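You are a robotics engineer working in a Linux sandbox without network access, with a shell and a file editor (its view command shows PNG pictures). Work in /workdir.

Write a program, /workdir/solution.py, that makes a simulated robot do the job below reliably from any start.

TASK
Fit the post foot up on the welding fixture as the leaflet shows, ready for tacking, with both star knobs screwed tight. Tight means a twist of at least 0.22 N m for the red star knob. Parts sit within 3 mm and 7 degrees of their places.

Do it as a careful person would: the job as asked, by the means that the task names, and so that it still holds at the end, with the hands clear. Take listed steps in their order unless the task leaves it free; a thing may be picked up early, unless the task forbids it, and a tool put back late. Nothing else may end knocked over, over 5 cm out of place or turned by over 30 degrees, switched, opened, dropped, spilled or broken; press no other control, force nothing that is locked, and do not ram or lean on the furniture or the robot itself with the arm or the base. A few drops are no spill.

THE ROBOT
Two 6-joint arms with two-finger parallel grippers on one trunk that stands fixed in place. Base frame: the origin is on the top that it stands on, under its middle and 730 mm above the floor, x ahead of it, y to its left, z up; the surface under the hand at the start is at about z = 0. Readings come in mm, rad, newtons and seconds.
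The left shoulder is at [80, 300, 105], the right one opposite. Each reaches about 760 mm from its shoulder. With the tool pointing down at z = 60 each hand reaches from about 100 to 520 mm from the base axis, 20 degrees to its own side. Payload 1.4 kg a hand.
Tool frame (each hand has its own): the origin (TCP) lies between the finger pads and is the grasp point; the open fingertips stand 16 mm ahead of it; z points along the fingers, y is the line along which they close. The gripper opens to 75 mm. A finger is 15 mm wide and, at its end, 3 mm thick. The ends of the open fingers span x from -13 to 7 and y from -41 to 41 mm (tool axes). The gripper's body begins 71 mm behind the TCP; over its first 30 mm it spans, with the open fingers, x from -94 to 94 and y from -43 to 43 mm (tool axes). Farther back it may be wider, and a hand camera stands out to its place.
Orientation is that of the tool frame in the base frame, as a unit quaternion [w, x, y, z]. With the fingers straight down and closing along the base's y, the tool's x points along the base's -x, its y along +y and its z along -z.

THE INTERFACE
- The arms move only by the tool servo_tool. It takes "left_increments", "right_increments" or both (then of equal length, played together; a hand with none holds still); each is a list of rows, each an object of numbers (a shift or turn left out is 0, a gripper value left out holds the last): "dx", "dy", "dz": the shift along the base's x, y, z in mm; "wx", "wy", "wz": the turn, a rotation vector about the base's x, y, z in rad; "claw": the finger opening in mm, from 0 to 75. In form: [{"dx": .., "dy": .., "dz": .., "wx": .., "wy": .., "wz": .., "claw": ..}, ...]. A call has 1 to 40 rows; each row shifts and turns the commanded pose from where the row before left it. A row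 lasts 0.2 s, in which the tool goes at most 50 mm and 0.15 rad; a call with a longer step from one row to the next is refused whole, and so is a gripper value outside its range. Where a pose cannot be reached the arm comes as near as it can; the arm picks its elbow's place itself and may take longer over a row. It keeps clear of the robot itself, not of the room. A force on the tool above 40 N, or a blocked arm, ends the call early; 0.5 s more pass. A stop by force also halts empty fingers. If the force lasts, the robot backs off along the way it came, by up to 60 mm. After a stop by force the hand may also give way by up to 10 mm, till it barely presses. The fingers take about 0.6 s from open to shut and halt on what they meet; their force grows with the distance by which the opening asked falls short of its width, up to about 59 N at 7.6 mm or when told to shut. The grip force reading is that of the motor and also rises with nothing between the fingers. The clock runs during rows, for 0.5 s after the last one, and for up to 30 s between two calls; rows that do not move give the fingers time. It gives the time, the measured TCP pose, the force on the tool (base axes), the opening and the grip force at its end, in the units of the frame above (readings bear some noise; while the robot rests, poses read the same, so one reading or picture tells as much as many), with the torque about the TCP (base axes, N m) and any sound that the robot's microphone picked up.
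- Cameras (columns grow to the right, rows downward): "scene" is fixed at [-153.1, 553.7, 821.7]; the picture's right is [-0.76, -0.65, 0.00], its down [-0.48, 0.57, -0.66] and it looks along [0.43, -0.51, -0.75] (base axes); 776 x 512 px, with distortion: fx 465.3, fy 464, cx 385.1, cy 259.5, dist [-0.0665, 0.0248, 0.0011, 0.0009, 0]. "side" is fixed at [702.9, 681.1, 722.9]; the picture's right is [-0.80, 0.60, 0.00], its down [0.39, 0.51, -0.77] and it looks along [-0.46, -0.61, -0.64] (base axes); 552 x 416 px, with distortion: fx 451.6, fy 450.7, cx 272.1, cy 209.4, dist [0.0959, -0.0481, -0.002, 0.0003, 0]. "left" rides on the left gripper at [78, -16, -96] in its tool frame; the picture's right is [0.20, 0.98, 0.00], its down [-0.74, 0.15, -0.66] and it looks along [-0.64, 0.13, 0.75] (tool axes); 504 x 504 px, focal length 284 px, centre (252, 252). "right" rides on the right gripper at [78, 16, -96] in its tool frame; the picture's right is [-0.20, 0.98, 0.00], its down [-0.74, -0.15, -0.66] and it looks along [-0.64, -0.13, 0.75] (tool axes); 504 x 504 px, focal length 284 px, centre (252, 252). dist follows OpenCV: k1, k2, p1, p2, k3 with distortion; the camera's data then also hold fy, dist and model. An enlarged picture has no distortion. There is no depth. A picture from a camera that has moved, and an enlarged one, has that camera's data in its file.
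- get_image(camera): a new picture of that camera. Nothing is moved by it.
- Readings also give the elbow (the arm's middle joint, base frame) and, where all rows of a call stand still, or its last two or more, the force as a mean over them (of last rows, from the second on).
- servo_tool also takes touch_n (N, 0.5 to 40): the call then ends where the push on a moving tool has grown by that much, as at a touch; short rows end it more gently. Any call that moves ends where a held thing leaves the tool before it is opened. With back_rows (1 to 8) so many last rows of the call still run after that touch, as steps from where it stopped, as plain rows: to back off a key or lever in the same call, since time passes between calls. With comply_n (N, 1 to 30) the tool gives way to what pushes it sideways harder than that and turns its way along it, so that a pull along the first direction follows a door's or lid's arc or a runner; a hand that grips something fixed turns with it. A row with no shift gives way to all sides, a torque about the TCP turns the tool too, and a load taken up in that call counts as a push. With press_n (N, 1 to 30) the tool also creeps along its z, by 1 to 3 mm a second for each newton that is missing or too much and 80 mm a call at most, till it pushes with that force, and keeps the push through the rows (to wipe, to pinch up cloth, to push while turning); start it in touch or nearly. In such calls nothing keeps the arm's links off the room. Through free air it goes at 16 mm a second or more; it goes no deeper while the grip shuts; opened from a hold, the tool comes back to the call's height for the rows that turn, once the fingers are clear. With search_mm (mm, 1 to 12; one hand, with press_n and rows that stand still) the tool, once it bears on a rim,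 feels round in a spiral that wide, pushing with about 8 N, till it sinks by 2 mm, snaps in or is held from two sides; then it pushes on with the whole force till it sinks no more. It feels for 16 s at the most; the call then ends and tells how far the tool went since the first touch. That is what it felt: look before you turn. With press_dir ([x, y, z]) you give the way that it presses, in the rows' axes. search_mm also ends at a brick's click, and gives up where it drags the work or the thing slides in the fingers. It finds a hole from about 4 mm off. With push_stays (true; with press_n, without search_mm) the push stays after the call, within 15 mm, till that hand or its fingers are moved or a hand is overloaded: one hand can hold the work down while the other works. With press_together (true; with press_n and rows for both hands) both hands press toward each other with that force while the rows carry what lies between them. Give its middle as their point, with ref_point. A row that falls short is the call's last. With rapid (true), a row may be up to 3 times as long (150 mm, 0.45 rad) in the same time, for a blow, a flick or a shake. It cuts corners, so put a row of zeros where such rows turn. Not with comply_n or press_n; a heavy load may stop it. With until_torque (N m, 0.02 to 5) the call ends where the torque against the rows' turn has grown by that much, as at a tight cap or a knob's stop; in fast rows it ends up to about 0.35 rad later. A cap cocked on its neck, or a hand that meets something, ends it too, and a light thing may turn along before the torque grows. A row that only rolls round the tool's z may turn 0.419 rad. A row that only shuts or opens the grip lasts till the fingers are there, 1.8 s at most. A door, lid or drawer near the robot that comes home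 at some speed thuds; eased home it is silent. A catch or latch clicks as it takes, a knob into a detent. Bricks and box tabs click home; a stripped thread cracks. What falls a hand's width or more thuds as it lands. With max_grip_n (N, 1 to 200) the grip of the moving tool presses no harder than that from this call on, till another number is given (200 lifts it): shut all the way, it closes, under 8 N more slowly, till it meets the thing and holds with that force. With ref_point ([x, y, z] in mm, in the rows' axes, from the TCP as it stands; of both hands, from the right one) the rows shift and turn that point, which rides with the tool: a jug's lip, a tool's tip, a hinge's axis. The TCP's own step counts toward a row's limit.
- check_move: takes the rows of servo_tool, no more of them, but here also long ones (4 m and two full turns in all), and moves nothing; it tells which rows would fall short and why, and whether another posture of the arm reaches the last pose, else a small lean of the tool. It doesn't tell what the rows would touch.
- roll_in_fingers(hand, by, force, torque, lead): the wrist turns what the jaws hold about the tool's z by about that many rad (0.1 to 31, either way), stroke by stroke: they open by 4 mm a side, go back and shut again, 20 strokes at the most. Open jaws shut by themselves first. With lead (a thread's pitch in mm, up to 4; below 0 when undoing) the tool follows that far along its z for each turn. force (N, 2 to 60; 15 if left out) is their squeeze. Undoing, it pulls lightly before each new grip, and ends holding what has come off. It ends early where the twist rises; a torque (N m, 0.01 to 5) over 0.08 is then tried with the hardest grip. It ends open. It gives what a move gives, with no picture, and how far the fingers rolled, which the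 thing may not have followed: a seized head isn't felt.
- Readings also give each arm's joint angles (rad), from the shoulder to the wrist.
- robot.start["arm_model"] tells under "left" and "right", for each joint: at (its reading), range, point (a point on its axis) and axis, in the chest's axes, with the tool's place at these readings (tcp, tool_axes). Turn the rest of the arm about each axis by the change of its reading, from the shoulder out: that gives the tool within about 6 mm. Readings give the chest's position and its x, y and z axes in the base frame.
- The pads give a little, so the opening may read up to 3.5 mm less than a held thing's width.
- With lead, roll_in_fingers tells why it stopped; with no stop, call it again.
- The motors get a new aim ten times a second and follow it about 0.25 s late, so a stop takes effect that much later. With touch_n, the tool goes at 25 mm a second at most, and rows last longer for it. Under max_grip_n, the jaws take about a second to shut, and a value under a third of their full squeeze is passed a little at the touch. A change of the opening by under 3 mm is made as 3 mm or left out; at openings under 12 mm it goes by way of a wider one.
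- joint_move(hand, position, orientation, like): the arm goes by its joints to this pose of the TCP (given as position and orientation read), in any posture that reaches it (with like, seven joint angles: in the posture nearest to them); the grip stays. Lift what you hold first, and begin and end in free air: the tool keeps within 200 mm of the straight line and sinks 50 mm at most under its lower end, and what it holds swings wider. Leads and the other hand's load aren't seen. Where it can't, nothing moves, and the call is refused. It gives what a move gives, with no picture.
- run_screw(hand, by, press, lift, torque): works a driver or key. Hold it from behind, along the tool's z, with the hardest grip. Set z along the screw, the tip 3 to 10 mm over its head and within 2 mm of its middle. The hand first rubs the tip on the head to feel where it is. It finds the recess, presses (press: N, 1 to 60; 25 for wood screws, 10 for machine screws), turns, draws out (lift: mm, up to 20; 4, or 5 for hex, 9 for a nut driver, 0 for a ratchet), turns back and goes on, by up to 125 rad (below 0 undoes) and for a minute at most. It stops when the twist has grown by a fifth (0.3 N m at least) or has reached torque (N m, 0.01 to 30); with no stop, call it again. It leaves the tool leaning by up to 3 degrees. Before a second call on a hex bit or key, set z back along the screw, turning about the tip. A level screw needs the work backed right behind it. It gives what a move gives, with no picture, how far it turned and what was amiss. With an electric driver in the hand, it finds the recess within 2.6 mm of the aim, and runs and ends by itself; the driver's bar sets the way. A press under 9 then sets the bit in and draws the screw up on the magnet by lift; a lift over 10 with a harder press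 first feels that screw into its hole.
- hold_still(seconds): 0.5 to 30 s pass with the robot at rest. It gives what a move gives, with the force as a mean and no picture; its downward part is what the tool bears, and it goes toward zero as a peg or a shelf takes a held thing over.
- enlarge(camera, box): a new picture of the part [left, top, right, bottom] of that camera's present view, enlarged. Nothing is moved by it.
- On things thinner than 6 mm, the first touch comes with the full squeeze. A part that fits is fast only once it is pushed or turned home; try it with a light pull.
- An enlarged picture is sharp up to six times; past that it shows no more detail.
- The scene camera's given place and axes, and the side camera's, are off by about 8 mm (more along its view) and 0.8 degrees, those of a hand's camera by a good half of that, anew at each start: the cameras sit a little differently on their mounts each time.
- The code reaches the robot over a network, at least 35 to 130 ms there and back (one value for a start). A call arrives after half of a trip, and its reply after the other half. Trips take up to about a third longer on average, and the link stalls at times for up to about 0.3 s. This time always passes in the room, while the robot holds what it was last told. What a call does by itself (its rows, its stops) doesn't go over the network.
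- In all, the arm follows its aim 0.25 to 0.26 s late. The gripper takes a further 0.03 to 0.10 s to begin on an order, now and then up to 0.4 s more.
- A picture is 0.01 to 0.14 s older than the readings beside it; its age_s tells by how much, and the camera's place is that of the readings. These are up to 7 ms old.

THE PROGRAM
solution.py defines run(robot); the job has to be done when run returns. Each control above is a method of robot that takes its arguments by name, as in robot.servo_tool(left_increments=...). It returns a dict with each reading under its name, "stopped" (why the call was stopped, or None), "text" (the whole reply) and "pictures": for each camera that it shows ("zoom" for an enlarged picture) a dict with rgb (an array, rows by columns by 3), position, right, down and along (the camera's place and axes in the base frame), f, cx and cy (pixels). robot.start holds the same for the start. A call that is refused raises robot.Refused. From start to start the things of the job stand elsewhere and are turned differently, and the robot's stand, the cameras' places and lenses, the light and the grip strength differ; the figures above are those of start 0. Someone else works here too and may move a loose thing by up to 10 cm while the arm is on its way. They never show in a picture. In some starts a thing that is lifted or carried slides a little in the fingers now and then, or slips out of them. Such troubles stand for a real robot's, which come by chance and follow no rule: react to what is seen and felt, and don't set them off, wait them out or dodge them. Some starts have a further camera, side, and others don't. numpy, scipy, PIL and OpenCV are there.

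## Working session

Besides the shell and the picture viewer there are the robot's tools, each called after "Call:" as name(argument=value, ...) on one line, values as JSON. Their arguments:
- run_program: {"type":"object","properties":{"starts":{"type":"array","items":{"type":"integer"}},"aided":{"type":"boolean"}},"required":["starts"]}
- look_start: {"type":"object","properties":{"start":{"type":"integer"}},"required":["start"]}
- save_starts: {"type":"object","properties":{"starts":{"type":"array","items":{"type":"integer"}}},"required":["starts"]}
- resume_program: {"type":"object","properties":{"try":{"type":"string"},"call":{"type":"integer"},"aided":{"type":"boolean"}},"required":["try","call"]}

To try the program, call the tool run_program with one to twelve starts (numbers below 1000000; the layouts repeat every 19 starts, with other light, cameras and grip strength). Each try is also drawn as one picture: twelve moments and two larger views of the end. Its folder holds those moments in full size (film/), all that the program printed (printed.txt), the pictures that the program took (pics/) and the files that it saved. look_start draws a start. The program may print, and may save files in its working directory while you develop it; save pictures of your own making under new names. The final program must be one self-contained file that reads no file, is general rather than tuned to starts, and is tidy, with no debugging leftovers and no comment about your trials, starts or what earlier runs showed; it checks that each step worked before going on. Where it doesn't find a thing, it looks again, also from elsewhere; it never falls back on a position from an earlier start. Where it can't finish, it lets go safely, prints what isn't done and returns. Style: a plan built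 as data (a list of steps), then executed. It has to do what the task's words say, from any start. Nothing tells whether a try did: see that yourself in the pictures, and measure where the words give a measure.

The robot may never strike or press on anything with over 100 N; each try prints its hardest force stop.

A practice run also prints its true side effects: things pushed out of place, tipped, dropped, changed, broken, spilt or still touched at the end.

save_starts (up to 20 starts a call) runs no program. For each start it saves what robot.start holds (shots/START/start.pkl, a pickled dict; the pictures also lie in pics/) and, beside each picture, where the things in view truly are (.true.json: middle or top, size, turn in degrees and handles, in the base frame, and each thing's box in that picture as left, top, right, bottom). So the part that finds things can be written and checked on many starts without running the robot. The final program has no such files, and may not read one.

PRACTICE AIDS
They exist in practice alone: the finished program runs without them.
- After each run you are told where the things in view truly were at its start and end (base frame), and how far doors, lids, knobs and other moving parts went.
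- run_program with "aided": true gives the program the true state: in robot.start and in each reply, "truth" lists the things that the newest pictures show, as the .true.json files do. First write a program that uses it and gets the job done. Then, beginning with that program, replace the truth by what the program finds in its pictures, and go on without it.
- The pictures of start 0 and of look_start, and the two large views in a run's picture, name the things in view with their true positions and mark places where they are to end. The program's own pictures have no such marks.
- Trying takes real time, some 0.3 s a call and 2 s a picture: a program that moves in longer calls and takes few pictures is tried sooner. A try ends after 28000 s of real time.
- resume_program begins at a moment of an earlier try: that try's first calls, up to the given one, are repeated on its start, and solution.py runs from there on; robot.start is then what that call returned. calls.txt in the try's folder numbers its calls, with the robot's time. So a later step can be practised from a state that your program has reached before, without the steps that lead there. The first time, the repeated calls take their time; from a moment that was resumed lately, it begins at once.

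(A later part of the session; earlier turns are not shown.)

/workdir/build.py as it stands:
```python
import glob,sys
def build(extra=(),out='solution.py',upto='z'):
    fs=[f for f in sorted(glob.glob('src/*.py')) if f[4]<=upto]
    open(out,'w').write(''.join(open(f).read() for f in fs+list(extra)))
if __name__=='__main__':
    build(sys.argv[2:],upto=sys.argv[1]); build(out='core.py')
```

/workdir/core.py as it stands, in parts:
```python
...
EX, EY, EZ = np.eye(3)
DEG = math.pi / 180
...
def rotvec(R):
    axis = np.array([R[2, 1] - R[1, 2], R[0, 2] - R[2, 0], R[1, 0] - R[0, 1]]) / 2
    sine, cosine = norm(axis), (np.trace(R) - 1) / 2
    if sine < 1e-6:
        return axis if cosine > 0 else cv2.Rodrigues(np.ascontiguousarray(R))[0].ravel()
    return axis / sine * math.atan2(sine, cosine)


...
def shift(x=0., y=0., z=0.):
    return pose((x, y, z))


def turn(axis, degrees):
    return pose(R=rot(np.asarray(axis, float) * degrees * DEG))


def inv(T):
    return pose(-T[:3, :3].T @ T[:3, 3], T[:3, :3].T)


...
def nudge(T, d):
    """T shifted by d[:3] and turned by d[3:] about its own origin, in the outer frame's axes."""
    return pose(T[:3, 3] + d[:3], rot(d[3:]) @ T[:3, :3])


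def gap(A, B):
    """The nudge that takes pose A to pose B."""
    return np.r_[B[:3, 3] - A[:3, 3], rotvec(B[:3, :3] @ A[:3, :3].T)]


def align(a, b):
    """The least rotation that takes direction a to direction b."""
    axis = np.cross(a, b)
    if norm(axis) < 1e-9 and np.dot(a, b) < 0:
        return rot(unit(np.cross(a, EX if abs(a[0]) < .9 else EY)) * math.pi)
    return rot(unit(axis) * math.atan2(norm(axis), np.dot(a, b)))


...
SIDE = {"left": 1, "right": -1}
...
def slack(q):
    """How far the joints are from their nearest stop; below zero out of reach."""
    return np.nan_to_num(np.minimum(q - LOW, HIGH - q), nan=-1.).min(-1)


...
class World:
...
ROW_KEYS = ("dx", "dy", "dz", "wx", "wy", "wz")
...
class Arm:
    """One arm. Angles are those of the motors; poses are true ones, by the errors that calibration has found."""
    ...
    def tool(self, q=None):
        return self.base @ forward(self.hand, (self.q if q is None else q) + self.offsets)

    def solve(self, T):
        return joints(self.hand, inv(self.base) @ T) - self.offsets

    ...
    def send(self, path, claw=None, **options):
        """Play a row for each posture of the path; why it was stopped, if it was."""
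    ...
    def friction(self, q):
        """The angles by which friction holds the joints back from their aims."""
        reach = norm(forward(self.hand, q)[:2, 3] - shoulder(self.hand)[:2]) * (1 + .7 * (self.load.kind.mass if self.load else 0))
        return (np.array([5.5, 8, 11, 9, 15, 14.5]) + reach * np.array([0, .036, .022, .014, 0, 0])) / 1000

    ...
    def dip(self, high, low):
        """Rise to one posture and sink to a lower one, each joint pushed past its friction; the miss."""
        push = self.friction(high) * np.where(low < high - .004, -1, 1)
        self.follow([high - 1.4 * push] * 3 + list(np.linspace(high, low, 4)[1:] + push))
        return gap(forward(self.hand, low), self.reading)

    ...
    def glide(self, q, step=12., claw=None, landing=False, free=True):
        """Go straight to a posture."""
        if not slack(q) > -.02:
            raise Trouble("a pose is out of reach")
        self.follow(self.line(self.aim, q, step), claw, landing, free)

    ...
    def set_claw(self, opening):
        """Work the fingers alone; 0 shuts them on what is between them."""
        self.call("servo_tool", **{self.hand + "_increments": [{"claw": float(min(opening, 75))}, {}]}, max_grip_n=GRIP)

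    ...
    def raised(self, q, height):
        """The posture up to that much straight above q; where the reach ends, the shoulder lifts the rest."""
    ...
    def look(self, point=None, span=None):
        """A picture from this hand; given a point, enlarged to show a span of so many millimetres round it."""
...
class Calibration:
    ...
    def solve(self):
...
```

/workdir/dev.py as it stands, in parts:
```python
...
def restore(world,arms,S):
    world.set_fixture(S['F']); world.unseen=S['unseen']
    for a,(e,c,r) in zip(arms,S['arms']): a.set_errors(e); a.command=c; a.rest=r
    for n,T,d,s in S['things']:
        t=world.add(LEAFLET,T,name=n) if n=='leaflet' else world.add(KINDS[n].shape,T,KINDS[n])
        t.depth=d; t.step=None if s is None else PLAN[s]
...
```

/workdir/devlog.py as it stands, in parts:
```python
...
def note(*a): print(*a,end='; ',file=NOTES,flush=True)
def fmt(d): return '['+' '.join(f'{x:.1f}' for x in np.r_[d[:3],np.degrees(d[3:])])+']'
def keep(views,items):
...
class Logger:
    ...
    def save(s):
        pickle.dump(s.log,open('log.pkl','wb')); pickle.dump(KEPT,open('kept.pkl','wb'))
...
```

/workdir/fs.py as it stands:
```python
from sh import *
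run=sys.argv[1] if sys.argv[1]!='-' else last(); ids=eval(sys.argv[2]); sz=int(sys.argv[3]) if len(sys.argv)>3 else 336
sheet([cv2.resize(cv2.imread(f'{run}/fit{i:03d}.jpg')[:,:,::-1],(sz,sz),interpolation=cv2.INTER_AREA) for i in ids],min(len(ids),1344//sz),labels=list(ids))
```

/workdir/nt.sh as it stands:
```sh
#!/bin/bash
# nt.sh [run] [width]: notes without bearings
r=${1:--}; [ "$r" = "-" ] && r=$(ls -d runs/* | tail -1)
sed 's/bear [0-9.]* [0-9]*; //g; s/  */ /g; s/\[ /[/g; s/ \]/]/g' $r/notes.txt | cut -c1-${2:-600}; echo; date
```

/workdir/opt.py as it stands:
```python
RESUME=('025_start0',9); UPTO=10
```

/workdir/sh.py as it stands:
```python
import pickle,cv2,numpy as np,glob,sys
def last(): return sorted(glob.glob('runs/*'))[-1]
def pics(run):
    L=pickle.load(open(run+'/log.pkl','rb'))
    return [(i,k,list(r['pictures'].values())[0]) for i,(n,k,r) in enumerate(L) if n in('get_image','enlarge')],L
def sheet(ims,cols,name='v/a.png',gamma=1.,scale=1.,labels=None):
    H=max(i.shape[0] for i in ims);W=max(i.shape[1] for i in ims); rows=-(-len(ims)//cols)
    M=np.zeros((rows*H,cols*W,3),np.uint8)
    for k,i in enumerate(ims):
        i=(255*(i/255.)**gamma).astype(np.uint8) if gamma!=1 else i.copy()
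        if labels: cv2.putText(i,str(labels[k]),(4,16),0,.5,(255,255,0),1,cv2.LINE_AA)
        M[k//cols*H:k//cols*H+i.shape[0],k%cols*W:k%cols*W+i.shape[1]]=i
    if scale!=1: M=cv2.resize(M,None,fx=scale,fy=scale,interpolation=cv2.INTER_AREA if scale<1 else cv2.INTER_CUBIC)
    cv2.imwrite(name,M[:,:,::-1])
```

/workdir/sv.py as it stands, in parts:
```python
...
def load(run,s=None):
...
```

```bash
cd /workdir && cat src/i_find.py; cat an2.py
```

```text
# ---------------------------------------------------------------- finding the parts

RACKED = [(SOLE, shift(115, -255, -10)), (CROWN, shift(115, -395, -10))] + [
    (kind, shift(x, y, z)) for x in (-33, 23) for kind, y, z in ((CHEEK, -265, -6), (WEB, -343, -18), (GUSSET, -414, -6))]
LOOSE = [KNOB, KNOB, STRAP, STRAP, POST, POST, PIN, PIN, PIPE, BAR, BAR]


def best_views(views, point, count):
    """The views that show the point largest, from different sides."""
    around = point + np.r_[np.c_[circle(12, sides=6), np.full(6, 6)], [[0, 0, 12]]]
    worth = np.array([view.sees(around).mean() * view.scale(point) for view in views])
    sights, chosen = unit([view.eye - point for view in views]), []
    while len(chosen) < count and worth.max() > .3:
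        best = int(np.argmax(worth))
        chosen.append(views[best])
        worth *= np.clip(np.linalg.norm(sights - sights[best], axis=1) * 1.5, .4, 1)
        worth[best] = 0
    return chosen


def evidence(view, colour, world):
    """For each pixel, whether it shows an unknown thing of that colour (None is grey), and whether it can tell."""
    if "hands" not in view.cache:
        view.cache["hands"] = view.hidden(view.hands)
    tells = ~view.cache["hands"] & ~view.hidden(world.blockers(world.cell[:2], 2.))
    if colour:
        return view.coloured(colour) & tells, tells
    gx, gy = view.slopes()
    known = sum(view.coloured(c).astype(np.uint8) for c in (GREEN, YELLOW, BLUE, RED))
    outline = Outline(view, LANDMARKS, world.fixture, 9999)
    if len(outline.points):
        known[tuple(outline.project(world.fixture)[0].round().astype(int).T[::-1])] = 1
    energy = dot(gx, gx) + dot(gy, gy)
    edges = (energy > np.maximum(3, 1.5 * cv2.GaussianBlur(energy, (0, 0), 2))) & tells & (cv2.dilate(known, np.ones((9, 9))) == 0)
    disc = cv2.getStructuringElement(cv2.MORPH_ELLIPSE, (2 * round(10 * view.f / 284) + 1,) * 2)
    return (cv2.morphologyEx(edges.astype(np.uint8), cv2.MORPH_CLOSE, disc) > 0) & tells, tells


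def table_grid(world, step):
    """Points over the table, 9 mm above what stands there, and which of them a hand can get to."""
    x, y = np.meshgrid(np.arange(-40, 680, step), np.arange(-760, 800, step), indexing="ij")
    points = np.dstack([x, y, np.zeros(x.shape)])
    points[..., 2] = Relief([thing for thing in world.standing() if not thing.kind]).ground(points) + 9
    local = apply(inv(world.fixture), points)
    reach = np.min([np.linalg.norm(points - shoulder(hand), axis=2) for hand in SIDE], 0)
    return points, (np.abs(local[..., 1]) < 605) & (local[..., 0] > -365) & (points[..., 2] < 40) & (reach < 620) & (reach > 55)


def suspects(views, colour, world):
    """Patches of the table where most views show an unknown thing of that colour, the largest first."""
    points, usable = table_grid(world, 3.)
    votes, voters = np.zeros((2, usable.sum()))
    for view in views:
        shown, tells = view.odd = evidence(view, colour, world)
        uv = view.pixels(points[usable])
        weight = np.minimum(view.f / np.linalg.norm(points[usable] - view.eye, axis=1), 1.5) ** 2
        votes += weight * sample(shown.astype(np.float32), uv)
        voters += weight * sample(tells.astype(np.float32), uv)
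    marked = np.zeros(usable.shape, np.uint8)
    marked[usable] = votes > .55 * voters + .12
    count, labels = cv2.connectedComponents(cv2.morphologyEx(marked, cv2.MORPH_CLOSE, np.ones((3, 3))))
    patches = [points[labels == label] for label in range(1, count)]
    return sorted((patch for patch in patches if len(patch) >= 6), key=len, reverse=True)


def backing(views, kind, T):
    """How much of a part at this pose lies on what the views show as unknown."""
    points, votes, voters = apply(T, kind.core), 0, 0
    for view in views:
        uv = view.pixels(points[view.sees(points)])
        votes, voters = (total + sample(mask.astype(np.float32), uv).sum() for total, mask in zip((votes, voters), view.odd))
    return votes / (voters + .1 * len(points))


def sunk(kind, T, things):
    """How deep a part at this pose would be in the table or in one of the things."""
    points = apply(T, kind.skin)
    return max([-points[:, 2].min()] + [-thing.shape.distance(apply(inv(thing.T), points)).min() for thing in things
                                       if norm(thing.middle - points[0]) < thing.shape.radius + 2 * kind.shape.radius])


def rate(views, kind, fit, world):
    """Give a fit its merit: edges found, lying on something unknown, and not inside anything known."""
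    middle = apply(fit.T, kind.shape.middle)
    fit.merit = (fit.share + .08 * math.log(fit.length / sum(view.scale(middle) for view in views) / 135 + .01)
                 + .5 * min(backing(views, kind, fit.T) - .8, 0) - .06 * max(sunk(kind, fit.T, world.things) - 2, 0)
                 - .006 * fit.surprise - (world.relief().ground(middle) > middle[2] + 3))
    return fit


def best_shift(views, kind, T, spots):
    """The score and pose of the best of the level shifts of T."""
    nudges = np.c_[spots, np.zeros((len(spots), 4))]
    score = sum(Outline(view, [(kind.shape, SAME)], T, 70).scores(T, nudges, 2.2 * view.scale(T[:3, 3])) for view in views[:3])
    return score.max(), nudge(T, nudges[np.argmax(score)])


def identify(views, kind, patch, world):
    """The pose in which a part of this kind, resting on the patch, best fits the views."""
    centre, doubt = patch.mean(0) * [1, 1, 0], spread(2.5, [5, 5, 6])
    views = best_views(views, patch.mean(0), 4)
    levels = {0, *(level for level in np.percentile(patch[:, 2] - 9, [80]).round() if level > 8)}
    spots = np.unique((patch[:, None, :2] + circle(4, sides=4) - centre[:2]).reshape(-1, 2) // 3.5, axis=0) * 3.5 + 1.75
    fits = []
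    for level, rest in itertools.product(levels, kind.rests) if views else ():
        repeats = len(kind.symmetries) if abs(rest[2, 2]) > .99 else 1
        guesses = []
        for yaw in range(0, 360 // repeats, 15 if kind.shape.radius < 50 else 8):
            T = shift(z=level) @ turn(EZ, yaw) @ rest
            T[:3, 3] += centre - apply(T, kind.shape.middle) * [1, 1, 0]
            guesses.append(best_shift(views, kind, T, spots[::len(spots) // 250 + 1]))
        for _, T in sorted(guesses, key=lambda guess: -guess[0])[:3]:
            fits.append(rate(views, kind, settle_on(views, kind, T, doubt), world))
    steps = np.arange(-.6, .6, 2 / kind.shape.radius) * kind.shape.radius
    for fit in sorted(fits, key=lambda fit: -fit.merit)[:2]:
        T = best_shift(views, kind, fit.T, np.array(list(itertools.product(steps, steps))))[1]
        if norm(gap(fit.T, T)) > 3:
            fits.append(rate(views, kind, settle_on(views, kind, T, doubt), world))
    return max(fits, key=lambda fit: fit.merit, default=Fit(SAME))


def settle_on(views, kind, T, doubt, tries=3):
    """Fit a part near the pose T; its doubt is about its middle, and a round part keeps its turn."""
    middle = pose(kind.shape.middle)
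    if kind.round:
        keep = np.eye(6) - .98 * np.outer(*[np.r_[0, 0, 0, T[:3, 2]]] * 2)
        doubt = keep @ doubt @ keep.T
    fit = locate(views, [(kind.shape, inv(middle))], T @ middle, doubt, tries)
    fit.surprise, fit.T = surprise(fit.T, T @ middle, doubt), fit.T @ inv(middle)
    return fit


def levelled(kind, T, relief):
    """The pose near T in which the part rests on a level top; None if it leans."""
    turns = yaws(360) if kind.round else kind.symmetries
    ups = (turns[:, None, :3, :3] @ kind.ups[:, :, None]).reshape(-1, 3) @ T[:3, :3].T
    up, middle = ups[np.argmax(ups[:, 2])], apply(T, kind.shape.middle)
    level = pose(middle, align(up, EZ)) @ pose(-middle) @ T
    height = apply(level, kind.shape.corners)[:, 2].min() - relief.ground(middle)
    return shift(z=-height) @ level if up[2] > math.cos(9 * DEG) and abs(height) < 5 else None


def fit_free(views, kind, fit, relief):
    """The fit of a free part, put level if the views allow that."""
    level = levelled(kind, fit.T, relief)
    flat = fit if level is None else settle_on(views, kind, level, spread([2.5, 2.5, .04], [.05, .05, 4]))
    return flat if flat.share > fit.share - .12 else fit


def find_leaflet(views, world):
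    foot = apply(world.fixture, [(240, y, 20 - DECK) for y in range(-330, 331, 30)])
    views = sorted(world.unveil(views), key=lambda view: -view.sees(foot).sum())[:7]
    fits = [locate(views, [(LEAFLET, SAME)], world.fixture @ shift(240, y, -DECK), spread([25, 18, .5], [.2, .6, 4.5]))
            for y in range(-160, 161, 40)]
    return max(fits, key=lambda fit: fit.share * fit.length ** .3)


def find_racked(views, world):
    """Look for the plates in their holders; the kinds of those that are not there."""
    things, missing = [world.add(kind.shape, world.fixture @ place, kind) for kind, place in RACKED], []
    for thing in things:
        doubt = spread([6, 6, 1], [.5, .5, 4]) if thing.kind in (SOLE, CROWN) else spread(1, 1.2)
        fit = settle_on(best_views(world.unveil(views, thing), thing.middle, 4), thing.kind, thing.T, doubt)
        thing.T, thing.depth, thing.merit = fit.T, 12. * (thing.kind not in (SOLE, CROWN)), fit.share
        if fit.share < .4:
            world.things.remove(thing)
            missing.append(thing.kind)
    return missing


def find_loose(views, world, wanted, close_ups, near=None):
    """Look all over the views for parts of the wanted kinds, and closer where in doubt; the kinds not found."""
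    wanted = list(wanted)

    def candidates(views, patch):
        kinds = [kind for kind in dict.fromkeys(wanted) if kind.colour == colour]
        return sorted(((identify(world.unveil(views), kind, patch, world), kind) for kind in kinds), key=lambda pair: -pair[0].merit)

    def accept(views, fit, kind):
        best = best_views(world.unveil(views), apply(fit.T, kind.shape.middle), 3)
        world.add(kind.shape, fit_free(best, kind, settle_on(best, kind, fit.T, spread(1, 2)), world.relief()).T, kind).merit = fit.merit
        wanted.remove(kind)

    def needed():
        return any(kind.colour == colour for kind in wanted)

    for colour in dict.fromkeys(kind.colour for kind in sorted(wanted, key=lambda kind: not kind.colour)):
        patches, doubtful = suspects(views, colour, world)[:24], []
        if near is not None:
            patches.sort(key=lambda patch: norm(patch.mean(0) - near) / len(patch) ** .3)
        while patches and needed():
            patch = patches.pop(0)
            fit, kind = candidates(views, patch)[0]
            if VERBOSE: print(kind.name, len(patch), patch.mean(0).round(), round(fit.share, 2), round(fit.merit, 2), fit.T[:3,2].round(1), fit.T[:3,3].round())
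            if fit.merit > (.45 if colour else .66):
                accept(views, fit, kind)
                rest = patch[kind.shape.distance(apply(inv(fit.T), patch)) > 12]
                patches += [rest] * (20 < len(rest) < len(patch))
            else:
                doubtful.append((fit.merit, patch, kind.shape.radius))
        for merit, patch, radius in sorted(doubtful, key=lambda pair: -pair[0])[:6]:
            closer = close_ups(patch.mean(0), 2 * radius + 90) if needed() and merit > 0 else []
            for view in closer:
                view.odd = evidence(view, colour, world)
            if closer:
                fit, kind = candidates(closer, patch)[0]
                note("closer", kind.name, patch.mean(0).round(), round(merit, 2), round(fit.share, 2), round(fit.merit, 2))
                keep(closer, [(kind.shape, fit.T)])
                if fit.merit > (.35 if colour else .48):
                    accept(closer, fit, kind)
    return wanted
VERBOSE = 0
from dbg import *
def trace(run,hand,lo=0,hi=999,cmd0=None):
    L=pickle.load(open(run+'/log.pkl','rb')); rd=lambda r:pose(r[hand+'_position'],from_quaternion(r[hand+'_orientation']))
    C=rd(L[0][2]); t=L[0][2]['clock']
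    for i,(n,k,r) in enumerate(L):
        rows=k.get(hand+'_increments')
        if rows:
            q0=joints(hand,C)
            for x in rows: C=nudge(C,np.array([x.get(c,0) for c in ROW_KEYS]))
            if lo<=i<=hi: print(i,len(rows),'t',round(r['clock']-t,1),'dq',((joints(hand,C)-q0)*1000).round(),'err',((joints(hand,rd(r))-joints(hand,C))*1000).round(),gap(C,rd(r))[:3].round(1),round(r[hand+'_gripper_width']))
        t=r.get('clock',t)
if __name__=='__main__': trace(sys.argv[1],sys.argv[2],int(sys.argv[3]),int(sys.argv[4]))
```

```bash
cd /workdir && cat > x9.py <<'EOF'

def run(robot):
    robot=Logger(robot); world=World(); arms=[Arm(robot,h,world) for h in SIDE]; arms[0].other,arms[1].other=arms[1],arms[0]
    base,S=pickle.load(open('/workdir/runs/025_start0/ckpt.pkl','rb'))[9]; restore(world,arms,S)
    arm=arms[0]
    L=pickle.load(open('/workdir/runs/027_start0/log.pkl','rb'))
    arm.command=S['arms'][0][1]
    for n,k,r in L[:306-287+1]:
        for x in k.get('left_increments',[]): arm.command=nudge(arm.command,np.array([x.get(c,0) for c in ROW_KEYS]))
    note('cmd',fmt(gap(arm.reading,arm.command)))
    start=arm.tool(); start[:3,:3]=align(start[:3,2],-EZ)@start[:3,:3]
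    def posture(angle,sunk): return arm.solve(shift(z=-sunk)@start@turn(EZ,angle))
    def eased(path): path=np.array(path); return list(path+.8*arm.friction(path[0])*np.tanh(np.gradient(path,axis=0)/.002))
    def where():
        T=inv(start)@arm.tool(); return (arm.tool()[:3,3]-start[:3,3]).round(1), round(rotvec(T[:3,:3])[2]/DEG,1)
    def txt(r): return [l for l in r["text"].split("\n") if not l.startswith(("left_", "right_", "chest", "truth", "clock"))]
    try:
        last=max(a for a in range(0,180,5) if all(slack(posture(b,0))>.12 for b in range(0,a+1,5)))
        first=min(a for a in range(-240,0,5) if all(slack(posture(b,0))>.12 for b in range(a,1,5)))
        note(first,last); angle=0; sunk=0; low=0; stops=0
        for k in range(22):
            pace=7 if not stops else 2
            angles=np.linspace(angle,last,int((last-angle)/pace)+2)[:(999 if not stops else 30)]
            st=arm.send(eased([posture(a,low+sunk+(a-angle)/360*1.25) for a in angles])[1:],until_torque=.3)
            r=robot.log[-1][2]; p,now=where(); now=(now-angle+90)%360+angle-90
            note('\nfwd',r['clock'],p,round(now),arm.opening,r['left_moment'],r['left_contact_force'],txt(r))
            sunk+=(now-angle)/360*1.25
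            if k%4==0 or st: keep([arm.other.look(start[:3,3]-EZ*18,70)],[])
            if st: stops+=1
            if stops==2: break
            angle=now-60*((now-first)//60); low=3
            arm.set_claw(52)
            arm.send(eased([posture(a,low+sunk) for a in np.linspace(now,angle,int((now-angle)/7)+2)])[1:])
            note('back',where(),round(angle))
            arm.set_claw(0); note(where(),arm.opening)
        arm.set_claw(52); arm.glide(arm.raised(arm.q,35),7.)
        keep([arm.other.look(start[:3,3]-EZ*18,70)],[])
    except Exception: print(traceback.format_exc()[-900:])
    finally: robot.save()
EOF
echo "RESUME=None;UPTO=0" > opt.py; python3 build.py z devlog.py dev.py opt.py x9.py
```

```text
(no output)
```

Call:
resume_program(try="027_start0", call=306, aided=true)

```text
start 0: the program ran to its end; ended at 1190 s after 66 calls; force stops 0; side effects: none; picture: runs/028_start0/film.png
truly, at the start (base frame, mm): slotted sole plate middle [420.0, -320.0, 18.0], turned -90.0 degrees; crown plate middle [420.0, -460.0, 17.0], turned -90.0 degrees; socket pipe middle [402.0, -62.0, 43.0], turned -85.0 degrees; rest bar middle [190.0, 440.0, 14.0], turned -87.0 degrees; locating pin middle [576.0, 173.0, 24.0], turned -176.0 degrees; heel post middle [397.0, 32.0, 21.0], turned 91.0 degrees; clamp strap middle [485.0, 299.0, 6.0], turned -63.0 degrees; gusset plate middle [272.0, -479.0, 31.0], turned -90.0 degrees; cheek plate middle [272.0, -330.0, 40.0], turned -90.0 degrees; web plate middle [272.0, -408.0, 36.0], turned -90.0 degrees; rest bar middle [99.0, 24.0, 14.0], turned 115.0 degrees; locating pin middle [150.0, 321.0, 24.0], turned 100.0 degrees; heel post middle [364.0, 427.0, 21.0], turned 104.0 degrees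; clamp strap middle [163.0, 111.0, 6.0], turned -154.0 degrees; gusset plate middle [328.0, -479.0, 31.0], turned -90.0 degrees; cheek plate middle [328.0, -330.0, 40.0], turned -90.0 degrees
truly, at the end (base frame, mm): slotted sole plate middle [304.0, -66.0, 42.0], turned -90.0 degrees; crown plate middle [420.0, -460.0, 17.0], turned -90.0 degrees; socket pipe middle [402.0, -62.0, 43.0], turned -85.0 degrees; rest bar middle [305.0, -35.0, 25.0], turned -90.0 degrees; locating pin middle [305.0, -125.0, 35.0], turned -101.0 degrees; heel post middle [305.0, -185.0, 32.0], turned -179.0 degrees; clamp strap middle [306.0, 33.0, 52.0], turned 91.0 degrees; gusset plate middle [272.0, -479.0, 31.0], turned -90.0 degrees; cheek plate middle [272.0, -330.0, 40.0], turned -90.0 degrees; web plate middle [272.0, -408.0, 36.0], turned -90.0 degrees; rest bar middle [305.0, -95.0, 25.0], turned -90.0 degrees; locating pin middle [305.0, -5.0, 34.0], turned -65.0 degrees; heel post middle [305.0, 55.0, 32.0], turned -15.0 degrees; clamp strap middle [320.0, -171.0, 47.0], turned -76.0 degrees; gusset plate middle [328.0, -479.0, 31.0], turned -90.0 degrees; cheek plate middle [328.0, -330.0, 40.0], turned -90.0 degrees
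```

```bash
cd /workdir && ./nt.sh - 260; python3 fs.py - "[0,1,2,3,4,5]"
```

```text
cmd [-0.5 0.2 -6.0 0.1 0.6 0.2]; -180 50; 
fwd 979.2 [0.8 0.4 -0.3] 48 29.0 [-0.5, -0.23, 0.05] [0.7, 0.4, 0.2] ["left joints allow a turn about the tool's z of: [0.0, -4.189]"]; #0; back (array([-0.6, 0.7, -5.9]), np.float64(-130.4)) -132; (array([-0.1, 0.6, -5.3]), np.float64(-132.1)) 29.0; 
fwd 995.8 [1.8 0.9 -6.6] 48 29.0 [-0.43, -0.25, 0.06] [1.1, 0.1, 0.1] ["left joints allow a turn about the tool's z of: [0.0, -4.189]"]; back (array([0.5, 0.8, -6.1]), np.float64(-131.0)) -132; (array([1.3, 1.1, -6.2]), np.float64(-131.9)) 29.0; 
fwd 1010.9 [0.6 0.5 -7.] 48 29.0 [-0.46, -0.24, 0.07] [-0.3, 0.0, -0.3] ["left joints allow a turn about the tool's z of: [0.0, -4.189]"]; back (array([0.4, 1.9, -7.3]), np.float64(-130.6)) -132; (array([0.4, 0.5, -7.3]), np.float64(-132.3)) 29.4; 
fwd 1026.5 [1.3 0.8 -8.3] 48 29.0 [-0.42, -0.31, 0.07] [0.1, -1.3, -0.4] ["left joints allow a turn about the tool's z of: [0.0, -4.189]"]; back (array([1.9, 2.8, -7.8]), np.float64(-131.2)) -132; (array([2.5, 1.2, -8.1]), np.float64(-132.1)) 29.0; 
fwd 1042.1 [-0.5 0.4 -8.8] 48 29.0 [-0.55, -0.29, 0.03] [0.2, 0.5, -1.4] ["left joints allow a turn about the tool's z of: [0.0, -4.189]"]; #1; back (array([-0.2, 1.4, -7.3]), np.float64(-130.5)) -132; (array([0.3, 0.6, -7.6]), np.float64(-132.0)) 29.0; 
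fwd 1057.8 [1.6 0.7 -8.6] 48 29.0 [-0.39, -0.21, 0.09] [0.5, -0.9, 0.0] ["left joints allow a turn about the tool's z of: [0.0, -4.189]"]; back (array([0.9, 1.9, -9.4]), np.float64(-131.0)) -132; (array([0.9, 0.7, -9.2]), np.float64(-131.9)) 29.0; 
fwd 1074.3 [0.8 0.6 -10.3] 49 29.0 [-0.44, -0.31, 0.08] [0.7, 0.5, -0.2] ["left joints allow a turn about the tool's z of: [0.0, -4.189]"]; back (array([1.4, 1.9, -9.2]), np.float64(-129.6)) -131; (array([1.5, 1.2, -9.9]), np.float64(-131.1)) 29.0; 
fwd 1090.2 [0.6 0.6 -10.8] 48 29.0 [-0.4, -0.35, 0.02] [-0.3, -0.1, 0.2] ["left joints allow a turn about the tool's z of: [0.0, -4.189]"]; back (array([0.6, 2.4, -10.3]), np.float64(-130.2)) -132; (array([1.1, 1. , -10.5]), np.float64(-131.8)) 29.0; 
fwd 1106.1 [0.8 0.3 -11.6] 48 29.0 [-0.4, -0.35, 0.03] [0.1, -0.9, -0.6] ["left joints allow a turn about the tool's z of: [0.0, -4.189]"]; #2; back (array([0.5, 2. , -11.1]), np.float64(-130.6)) -132; (array([1.2, 0.6, -10.9]), np.float64(-132.1)) 29.4; 
fwd 1121.5 [1. 0.5 -12.1] 48 29.0 [-0.51, -0.31, 0.05] [0.1, -0.1, -0.1] ["left joints allow a turn about the tool's z of: [0.0, -4.189]"]; back (array([0.8, 2.2, -10.3]), np.float64(-130.8)) -132; (array([1.4, 0.9, -11.2]), np.float64(-132.1)) 29.0; 
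fwd 1137.6 [0.2 0.2 -12.1] 48 29.0 [-0.5, -0.17, 0.07] [1.0, -1.3, -0.1] ["left joints allow a turn about the tool's z of: [0.0, -4.189]"]; back (array([0.9, 2.6, -11.7]), np.float64(-130.3)) -132; (array([1.4, 0.9, -12.6]), np.float64(-132.0)) 29.0; 
fwd 1154.0 [0.6 0.5 -13.4] 48 29.0 [-0.54, -0.24, 0.06] [0.9, -0.2, -0.5] ["left joints allow a turn about the tool's z of: [0.0, -4.189]"]; back (array([0.4, 2.4, -12.5]), np.float64(-130.5)) -132; (array([1.3, 1. , -13.]), np.float64(-131.8)) 29.0; 
fwd 1169.8 [0.8 0.4 -13.8] 47 29.0 [0.01, -0.08, 0.25] [1.0, -2.7, -0.4] ["left joints allow a turn about the tool's z of: [0.0, -4.189]"]; #3; back (array([-0.2, 2.4, -13.5]), np.float64(-131.0)) -133; (array([0.9, 0.8, -14.1]), np.float64(-132.5)) 29.0; STOP
fwd 1180.7 [0.5 0.3 -14.4] -123 29.0 [-0.41, -0.23, -0.21] [1.5, 0.6, 2.8] ["left joints allow a turn about the tool's z of: [3.142, -1.047]", 'stopped in row 4 (left hand): the torque grew by the amount asked; the commanded pose is now the measured one']; #4;
fwd 1186.4 [-1.9 -0.1 -16.1] -120 29.0 [-0.24, -0.15, 0.03] [0.0, -0.4, 0.1] ["left joints allow a turn about the tool's z of: [2.967, -1.047]", 'stopped in row 5 (left hand): the torque grew by the amount asked; the commanded pose is now the measured one']; #

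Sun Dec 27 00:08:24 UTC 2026
```

View /workdir/v/a.png

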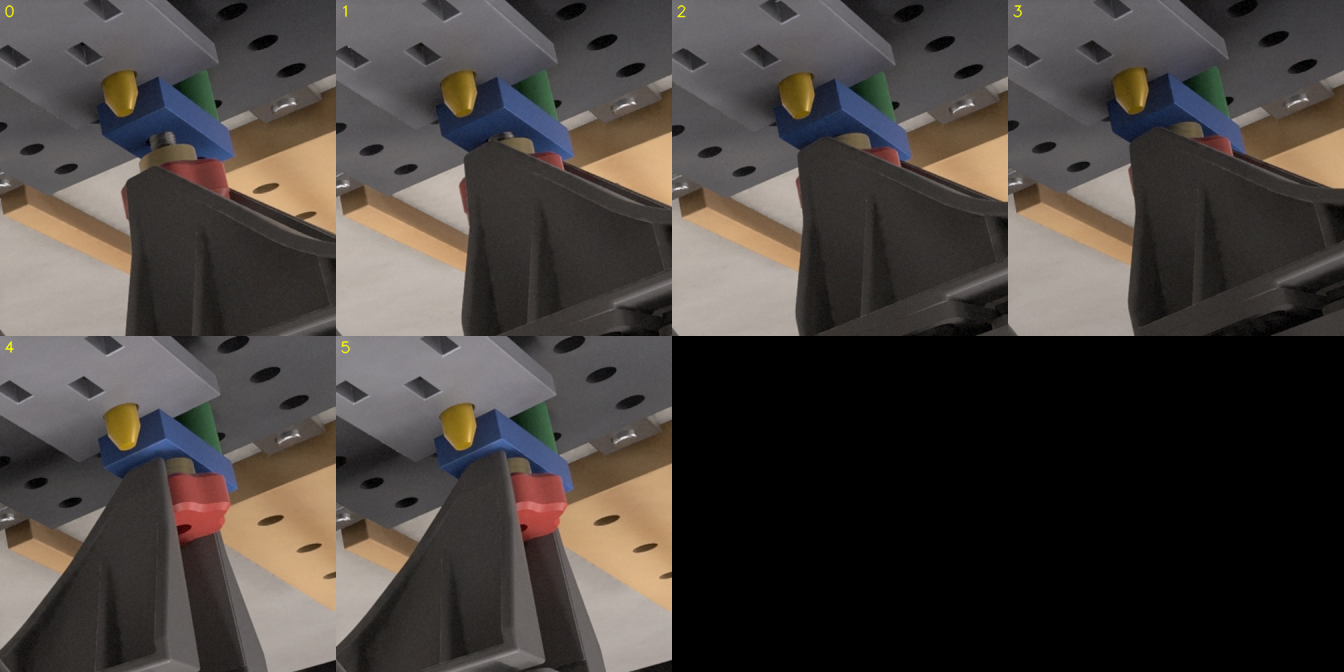

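```bash
cd /workdir && cat runs/028*/notes.txt | tail -3; cat runs/028*/printed.txt | head -30
```

```text
fwd 1169.8 [  0.8   0.4 -13.8] 47 29.0 [0.01, -0.08, 0.25] [1.0, -2.7, -0.4] ["left joints allow a turn about the tool's z of: [0.0, -4.189]"]; #3; back (array([ -0.2,   2.4, -13.5]), np.float64(-131.0)) -133; (array([  0.9,   0.8, -14.1]), np.float64(-132.5)) 29.0; STOP stopped in row 4 (left hand): the torque grew by the amount asked; the commanded pose is now the measured one; SHORT ['stopped in row 4 (left hand): the torque grew by the amount asked; the commanded pose is now the measured one']; 
fwd 1180.7 [  0.5   0.3 -14.4] -123 29.0 [-0.41, -0.23, -0.21] [1.5, 0.6, 2.8] ["left joints allow a turn about the tool's z of: [3.142, -1.047]", 'stopped in row 4 (left hand): the torque grew by the amount asked; the commanded pose is now the measured one']; #4; back (array([ -1.8,  -0.8, -15.6]), np.float64(-125.3)) -123; (array([ -1.5,  -0.5, -15.7]), np.float64(-125.3)) 29.4; STOP stopped in row 5 (left hand): the torque grew by the amount asked; the commanded pose is now the measured one; SHORT ['stopped in row 5 (left hand): the torque grew by the amount asked; the commanded pose is now the measured one']; 
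fwd 1186.4 [ -1.9  -0.1 -16.1] -120 29.0 [-0.24, -0.15, 0.03] [0.0, -0.4, 0.1] ["left joints allow a turn about the tool's z of: [2.967, -1.047]", 'stopped in row 5 (left hand): the torque grew by the amount asked; the commanded pose is now the measured one']; #5; #6; 
```

View /workdir/runs/028_start0/film.png

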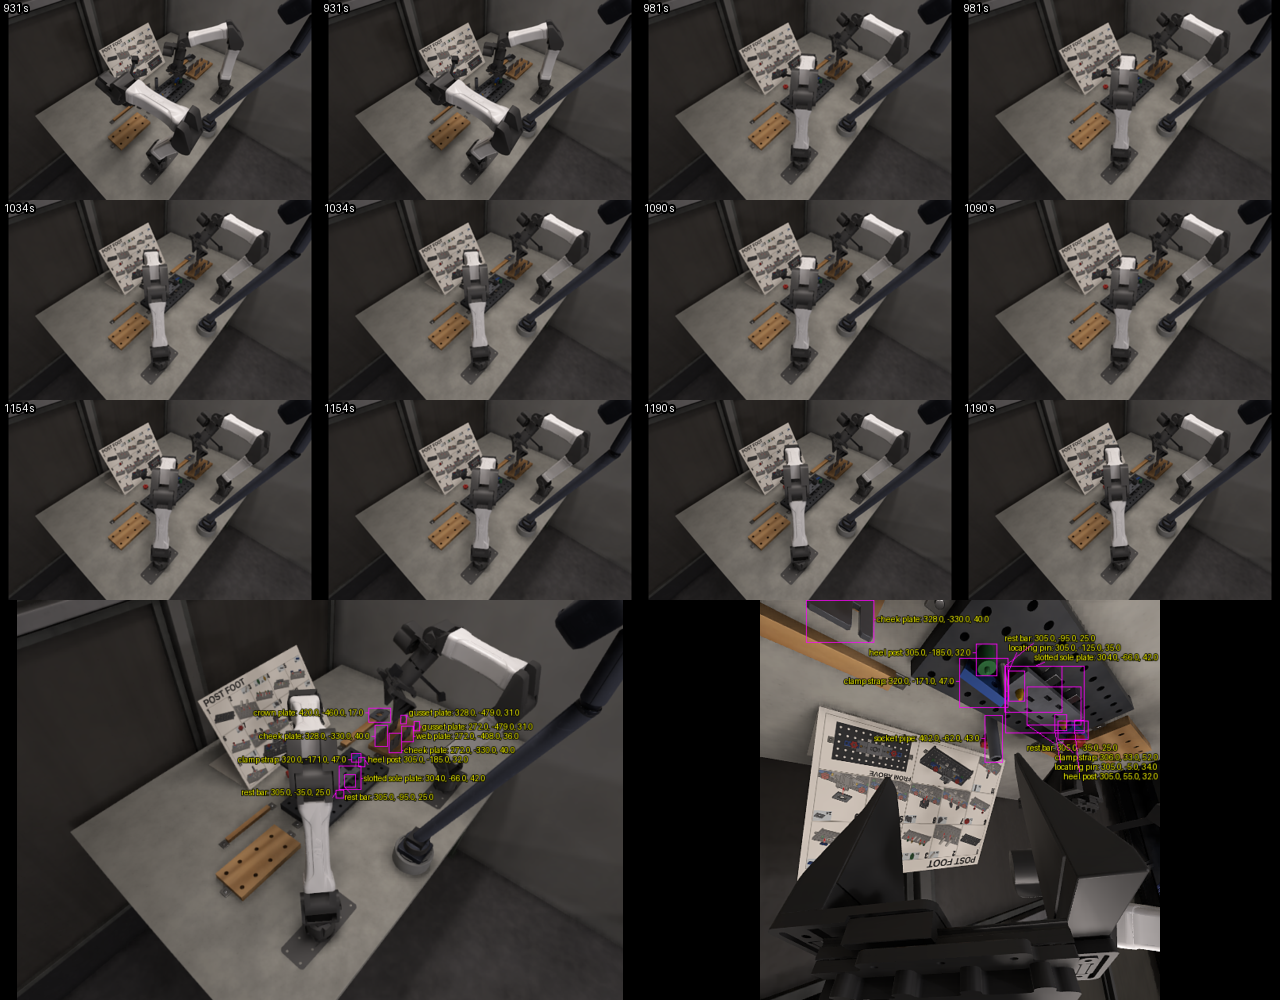

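```bash
cd /workdir && tail -16 runs/028*/calls.txt; python3 - <<'EOF'
import pickle
L=pickle.load(open('runs/028_start0/log.pkl','rb'))
for i,(n,k,r) in list(enumerate(L))[-17:]:
    print(i+306,n,len(k.get('left_increments',[])),r.get('clock'),r.get('left_moment'),r.get('left_gripper_width'),r.get('stopped'))
EOF
cat > x10.py <<'EOF'

def run(robot):
    robot=Logger(robot); world=World(); arms=[Arm(robot,h,world) for h in SIDE]; arms[0].other,arms[1].other=arms[1],arms[0]
    base,S=pickle.load(open('/workdir/runs/025_start0/ckpt.pkl','rb'))[9]; restore(world,arms,S)
    arm=arms[0]; arm.command=S['arms'][0][1]
    L=pickle.load(open('/workdir/runs/027_start0/log.pkl','rb'))[:306-287+1]+pickle.load(open('/workdir/runs/028_start0/log.pkl','rb'))[1:CALL-306+1]
    for n,k,r in L:
        for x in k.get('left_increments',[]): arm.command=nudge(arm.command,np.array([x.get(c,0) for c in ROW_KEYS]))
    note('cmd',fmt(gap(arm.reading,arm.command)))
    start=arm.tool(); start[:3,:3]=align(start[:3,2],-EZ)@start[:3,:3]
    def posture(angle,sunk): return arm.solve(shift(z=-sunk)@start@turn(EZ,angle))
    def eased(path): path=np.array(path); return list(path+.8*arm.friction(path[0])*np.tanh(np.gradient(path,axis=0)/.001))
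    def where():
        T=inv(start)@arm.tool(); return (arm.tool()[:3,3]-start[:3,3]).round(1), round(float(rotvec(T[:3,:3])[2]/DEG),1)
    def txt(r): return [l for l in r["text"].split("\n") if not l.startswith(("left", "right", "chest", "truth", "clock"))]
    try:
        for a in range(0,100,4):
            arm.send(eased([posture(b,0) for b in (a,a+2,a+4)])[1:]); r=robot.log[-1][2]
            note('\n',a+4,*where(),arm.opening,r['left_moment'],r['left_contact_force'],txt(r))
        arm.set_claw(52); arm.glide(arm.raised(arm.q,35),7.)
        keep([arm.other.look(start[:3,3]-EZ*18,70)],[])
    except Exception: print(traceback.format_exc()[-900:])
    finally: robot.save()
EOF
```

```text
357 1163.0 s servo_tool
358 1169.8 s servo_tool
359 1169.9 s enlarge
360 1171.2 s servo_tool
361 1177.2 s servo_tool
362 1179.2 s servo_tool
363 1180.7 s servo_tool
364 1180.7 s enlarge
365 1182.0 s servo_tool
366 1182.8 s servo_tool
367 1184.6 s servo_tool
368 1186.4 s servo_tool
369 1186.5 s enlarge
370 1187.7 s servo_tool
371 1189.5 s servo_tool
372 1189.7 s enlarge
356 servo_tool 27 1161.2 [0.05, 0.01, -0.01] 52.1 None
357 servo_tool 2 1163.0 [0.03, -0.06, -0.05] 29.0 None
358 servo_tool 27 1169.8 [0.01, -0.08, 0.25] 29.0 None
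359 enlarge 0 None None None None
360 servo_tool 2 1171.2 [0.0, 0.02, 0.03] 52.1 None
361 servo_tool 27 1177.2 [-0.01, 0.05, -0.04] 52.1 None
362 servo_tool 2 1179.2 [0.13, 0.02, -0.05] 29.0 None
363 servo_tool 28 1180.7 [-0.41, -0.23, -0.21] 29.0 stopped in row 4 (left hand): the torque grew by the amount asked; the commanded pose is now the measured one
364 enlarge 0 None None None None
365 servo_tool 2 1182.0 [0.0, 0.0, -0.06] 52.1 None
366 servo_tool 1 1182.8 [-0.02, 0.01, -0.05] 52.1 None
367 servo_tool 2 1184.6 [-0.09, -0.01, -0.06] 29.4 None
368 servo_tool 29 1186.4 [-0.24, -0.15, 0.03] 29.0 stopped in row 5 (left hand): the torque grew by the amount asked; the commanded pose is now the measured one
369 enlarge 0 None None None None
370 servo_tool 2 1187.7 [-0.03, 0.0, 0.02] 52.1 None
371 servo_tool 6 1189.5 [-0.03, 0.0, -0.02] 52.1 None
372 enlarge 0 None None None None
```

```bash
cd /workdir && echo "RESUME=None;UPTO=0;CALL=362" > opt.py; python3 build.py z devlog.py dev.py opt.py x10.py
```

```text
(no output)
```

Call:
resume_program(try="028_start0", call=362, aided=true)

```text
start 0: the program ran to its end; ended at 1208 s after 28 calls; force stops 0; side effects: none; picture: runs/029_start0/film.png
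truly, at the start (base frame, mm): slotted sole plate middle [420.0, -320.0, 18.0], turned -90.0 degrees; crown plate middle [420.0, -460.0, 17.0], turned -90.0 degrees; socket pipe middle [402.0, -62.0, 43.0], turned -85.0 degrees; rest bar middle [190.0, 440.0, 14.0], turned -87.0 degrees; locating pin middle [576.0, 173.0, 24.0], turned -176.0 degrees; heel post middle [397.0, 32.0, 21.0], turned 91.0 degrees; clamp strap middle [485.0, 299.0, 6.0], turned -63.0 degrees; gusset plate middle [272.0, -479.0, 31.0], turned -90.0 degrees; cheek plate middle [272.0, -330.0, 40.0], turned -90.0 degrees; web plate middle [272.0, -408.0, 36.0], turned -90.0 degrees; rest bar middle [99.0, 24.0, 14.0], turned 115.0 degrees; locating pin middle [150.0, 321.0, 24.0], turned 100.0 degrees; heel post middle [364.0, 427.0, 21.0], turned 104.0 degrees; clamp strap middle [163.0, 111.0, 6.0], turned -154.0 degrees; gusset plate middle [328.0, -479.0, 31.0], turned -90.0 degrees; cheek plate middle [328.0, -330.0, 40.0], turned -90.0 degrees
truly, at the end (base frame, mm): slotted sole plate middle [305.0, -65.0, 43.0], turned -90.0 degrees; crown plate middle [420.0, -460.0, 17.0], turned -90.0 degrees; socket pipe middle [402.0, -62.0, 43.0], turned -85.0 degrees; rest bar middle [305.0, -35.0, 25.0], turned -90.0 degrees; locating pin middle [305.0, -125.0, 35.0], turned -101.0 degrees; heel post middle [305.0, -185.0, 32.0], turned -179.0 degrees; clamp strap middle [306.0, 33.0, 52.0], turned 91.0 degrees; gusset plate middle [272.0, -479.0, 31.0], turned -90.0 degrees; cheek plate middle [272.0, -330.0, 40.0], turned -90.0 degrees; web plate middle [272.0, -408.0, 36.0], turned -90.0 degrees; rest bar middle [305.0, -95.0, 25.0], turned -90.0 degrees; locating pin middle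 [305.0, -5.0, 34.0], turned -65.0 degrees; heel post middle [305.0, 55.0, 32.0], turned -15.0 degrees; clamp strap middle [323.0, -184.0, 35.0], turned -77.0 degrees; gusset plate middle [328.0, -479.0, 31.0], turned -90.0 degrees; cheek plate middle [328.0, -330.0, 40.0], turned -90.0 degrees
```

```bash
cd /workdir && ./nt.sh - 200
```

```text
cmd [-0.1 0.6 5.2 -0.2 -1.4 0.9]; 
 4 [-1.3 -0.6 -0.7] 2.2 29.0 [0.42, -0.02, 0.25] [-2.3, 0.2, -0.2] []; 
 8 [-1.4 -0.5 -0.7] 6.5 29.0 [0.17, -0.16, 0.32] [-3.4, 1.4, 0.3] []; 
 12 [-1.4 -0.6 -0.7] 10.0 29.0 [0.13, -0.16, 0.31] [-3.7, 0.3, -0.1] []; 
 16 [-1.6 -0.8 -0.7] 14.0 29.0 [0.0, -0.18, 0.35] [-3.3, 1.6, -0.2] []; 
 20 [-1.6 -1.1 -0.4] 17.3 29.0 [0.38, 0.04, 0.38] [-3.2, 0.4, -0.4] []; 
 24 [-1.6 -1.1 -0.4] 21.2 29.0 [-0.24, -0.15, 0.4] [-3.7, 3.0, 0.7] []; 
 28 [-1.8 -0.8 -0.5] 24.7 29.0 [0.18, -0.11, 0.49] [-3.1, 0.9, 0.5] []; 
 32 [-1.6 -0.9 -0.5] 29.0 29.0 [0.38, 0.07, 0.44] [-2.1, 0.7, 0.7] []; 
 36 [-1.6 -1. -0.5] 32.9 29.0 [0.29, 0.05, 0.49] [-1.7, 1.8, 0.1] []; 
 40 [-1.5 -0.9 -0.5] 36.4 29.0 [0.24, 0.01, 0.59] [-2.4, 1.2, -0.1] []; 
 44 [-1.6 -0.8 -0.4] 40.0 29.0 [0.18, 0.02, 0.67] [-2.3, 1.3, 0.0] []; 
 48 [-1.8 -0.8 -0.3] 43.4 29.0 [0.23, -0.02, 0.71] [-2.3, 0.9, -0.4] []; 
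 52 [-1.8 -0.9 -0.2] 47.3 29.0 [0.15, 0.07, 0.7] [-3.3, 2.8, -0.6] []; 
 56 [-1.6 -1.2 -0.2] 51.0 29.0 [0.12, -0.16, 0.8] [-1.3, 0.6, -0.5] []; 
 60 [-1.8 -0.6 -0.2] 54.4 29.0 [0.21, 0.09, 0.89] [-0.4, -0.3, -0.8] []; 
 64 [-1.6 -0.7 -0.1] 58.1 29.0 [0.16, 0.02, 0.92] [0.9, -1.7, 0.7] []; 
 68 [-1.4 -0.9 -0.] 61.8 29.0 [0.15, -0.01, 0.98] [2.3, -1.3, 1.4] []; 
 72 [-1.5 -0.9 -0.] 65.9 29.4 [0.11, -0.06, 0.98] [0.5, -1.0, -0.7] []; 
 76 [-1.3 -1.2 -0.2] 69.7 29.4 [0.08, -0.06, 0.97] [0.8, -1.6, -1.0] []; 
 80 [-1.2 -1.2 -0.3] 72.9 29.4 [0.16, -0.1, 1.12] [1.2, -3.4, 2.2] []; 
 84 [-1.1 -1.3 -0.3] 76.6 29.7 [0.09, -0.24, 1.09] [-0.4, -1.0, 0.3] []; 
 88 [-1.2 -1.5 -0.1] 80.4 29.7 [0.09, -0.08, 1.16] [2.1, -3.1, 1.9] []; 
 92 [-1.4 -0.9 -0.] 84.5 30.1 [0.03, -0.07, 1.19] [0.4, -1.1, 0.4] []; 
 96 [-1.1 -1.3 -0.] 88.7 30.8 [0.09, -0.24, 1.03] [2.0, -2.0, 0.9] []; 
 100 [-1. -2.7 0.1] 94.1 31.8 [0.1, -0.06, 0.95] [2.2, -2.1, 2.4] []; #0; 

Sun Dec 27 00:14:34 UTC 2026
```

```bash
cd /workdir
cat > x11.py <<'EOF'

def run(robot):
    robot=Logger(robot); world=World(); arms=[Arm(robot,h,world) for h in SIDE]; arms[0].other,arms[1].other=arms[1],arms[0]
    base,S=pickle.load(open('/workdir/runs/025_start0/ckpt.pkl','rb'))[9]; restore(world,arms,S)
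    arm=arms[0]; arm.command=S['arms'][0][1]
    L=pickle.load(open('/workdir/runs/027_start0/log.pkl','rb'))[:306-287+1]
    for n,k,r in L:
        for x in k.get('left_increments',[]): arm.command=nudge(arm.command,np.array([x.get(c,0) for c in ROW_KEYS]))
    start=arm.tool(); start[:3,:3]=align(start[:3,2],-EZ)@start[:3,:3]
    def posture(angle,z,s=(0,0)): return arm.solve(shift(*s,z)@start@turn(EZ,angle))
    def eased(path): path=np.array(path); return list(path+.8*arm.friction(path[0])*np.tanh(np.gradient(path,axis=0)/.002))
    def where(tag):
        T=inv(start)@arm.tool(); r=robot.log[-1][2]
        note(tag,(arm.tool()[:3,3]-start[:3,3]).round(1), round(float(rotvec(T[:3,:3])[2]/DEG)),r['left_contact_force'],txt(r))
    def txt(r): return [l for l in r["text"].split("\n") if not l.startswith(("left", "right", "chest", "truth", "clock"))]
    def roll(a,b,z,s=(0,0)): arm.send(eased([posture(x,z,s) for x in np.linspace(a,b,int(abs(b-a)/7)+2)])[1:])
    def pull(a,s=(0,0),h=8): arm.send(eased([posture(a,z,s) for z in np.linspace(0,h,4)])[1:]+[]); where('pull')
    try:
        pull(0); keep([arm.other.look(start[:3,3]-EZ*18,70)],[])
        arm.dip(posture(0,4),posture(0,-5)); where('\ndip')
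        roll(0,45,-3); where('roll'); pull(45); roll(45,-60,4); where('undo'); pull(-60); roll(-60,0,8)
        for s in ((1.2,0),(0,2),(-3,0),(0,-4.5)):
            arm.dip(posture(0,8,s),posture(0,-5,s)); where(f'\ndip {s}'); keep([arm.other.look(start[:3,3]-EZ*18,70)],[])
            roll(0,45,-3,s); where('roll'); pull(45,s); roll(45,-60,4,s); where('undo'); pull(-60,s); roll(-60,0,8,s)
    except Exception: print(traceback.format_exc()[-900:])
    finally: robot.save()
EOF
echo "RESUME=None;UPTO=0" > opt.py; python3 build.py z devlog.py dev.py opt.py x11.py
```

```text
(no output)
```

Call:
resume_program(try="027_start0", call=306, aided=true)

```text
start 0: the program ran to its end; ended at 1042 s after 36 calls; force stops 0; side effects: fit knob is still touched; picture: runs/030_start0/film.png
truly, at the start (base frame, mm): slotted sole plate middle [420.0, -320.0, 18.0], turned -90.0 degrees; crown plate middle [420.0, -460.0, 17.0], turned -90.0 degrees; socket pipe middle [402.0, -62.0, 43.0], turned -85.0 degrees; rest bar middle [190.0, 440.0, 14.0], turned -87.0 degrees; locating pin middle [576.0, 173.0, 24.0], turned -176.0 degrees; heel post middle [397.0, 32.0, 21.0], turned 91.0 degrees; clamp strap middle [485.0, 299.0, 6.0], turned -63.0 degrees; gusset plate middle [272.0, -479.0, 31.0], turned -90.0 degrees; cheek plate middle [272.0, -330.0, 40.0], turned -90.0 degrees; web plate middle [272.0, -408.0, 36.0], turned -90.0 degrees; rest bar middle [99.0, 24.0, 14.0], turned 115.0 degrees; locating pin middle [150.0, 321.0, 24.0], turned 100.0 degrees; heel post middle [364.0, 427.0, 21.0], turned 104.0 degrees; clamp strap middle [163.0, 111.0, 6.0], turned -154.0 degrees; gusset plate middle [328.0, -479.0, 31.0], turned -90.0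 degrees; cheek plate middle [328.0, -330.0, 40.0], turned -90.0 degrees
truly, at the end (base frame, mm): slotted sole plate middle [304.0, -66.0, 42.0], turned -90.0 degrees; crown plate middle [420.0, -460.0, 17.0], turned -90.0 degrees; socket pipe middle [402.0, -62.0, 43.0], turned -85.0 degrees; rest bar middle [305.0, -35.0, 25.0], turned -90.0 degrees; locating pin middle [305.0, -125.0, 35.0], turned -101.0 degrees; heel post middle [305.0, -185.0, 32.0], turned -179.0 degrees; clamp strap middle [306.0, 33.0, 52.0], turned 91.0 degrees; gusset plate middle [272.0, -479.0, 31.0], turned -90.0 degrees; cheek plate middle [272.0, -330.0, 40.0], turned -90.0 degrees; web plate middle [272.0, -408.0, 36.0], turned -90.0 degrees; rest bar middle [305.0, -95.0, 25.0], turned -90.0 degrees; locating pin middle [305.0, -5.0, 35.0], turned -65.0 degrees; heel post middle [305.0, 55.0, 32.0], turned -16.0 degrees; clamp strap middle [319.0, -167.0, 48.0], turned -76.0 degrees; gusset plate middle [328.0, -479.0, 31.0], turned -90.0 degrees; cheek plate middle [328.0, -330.0, 40.0], turned -90.0 degrees
```

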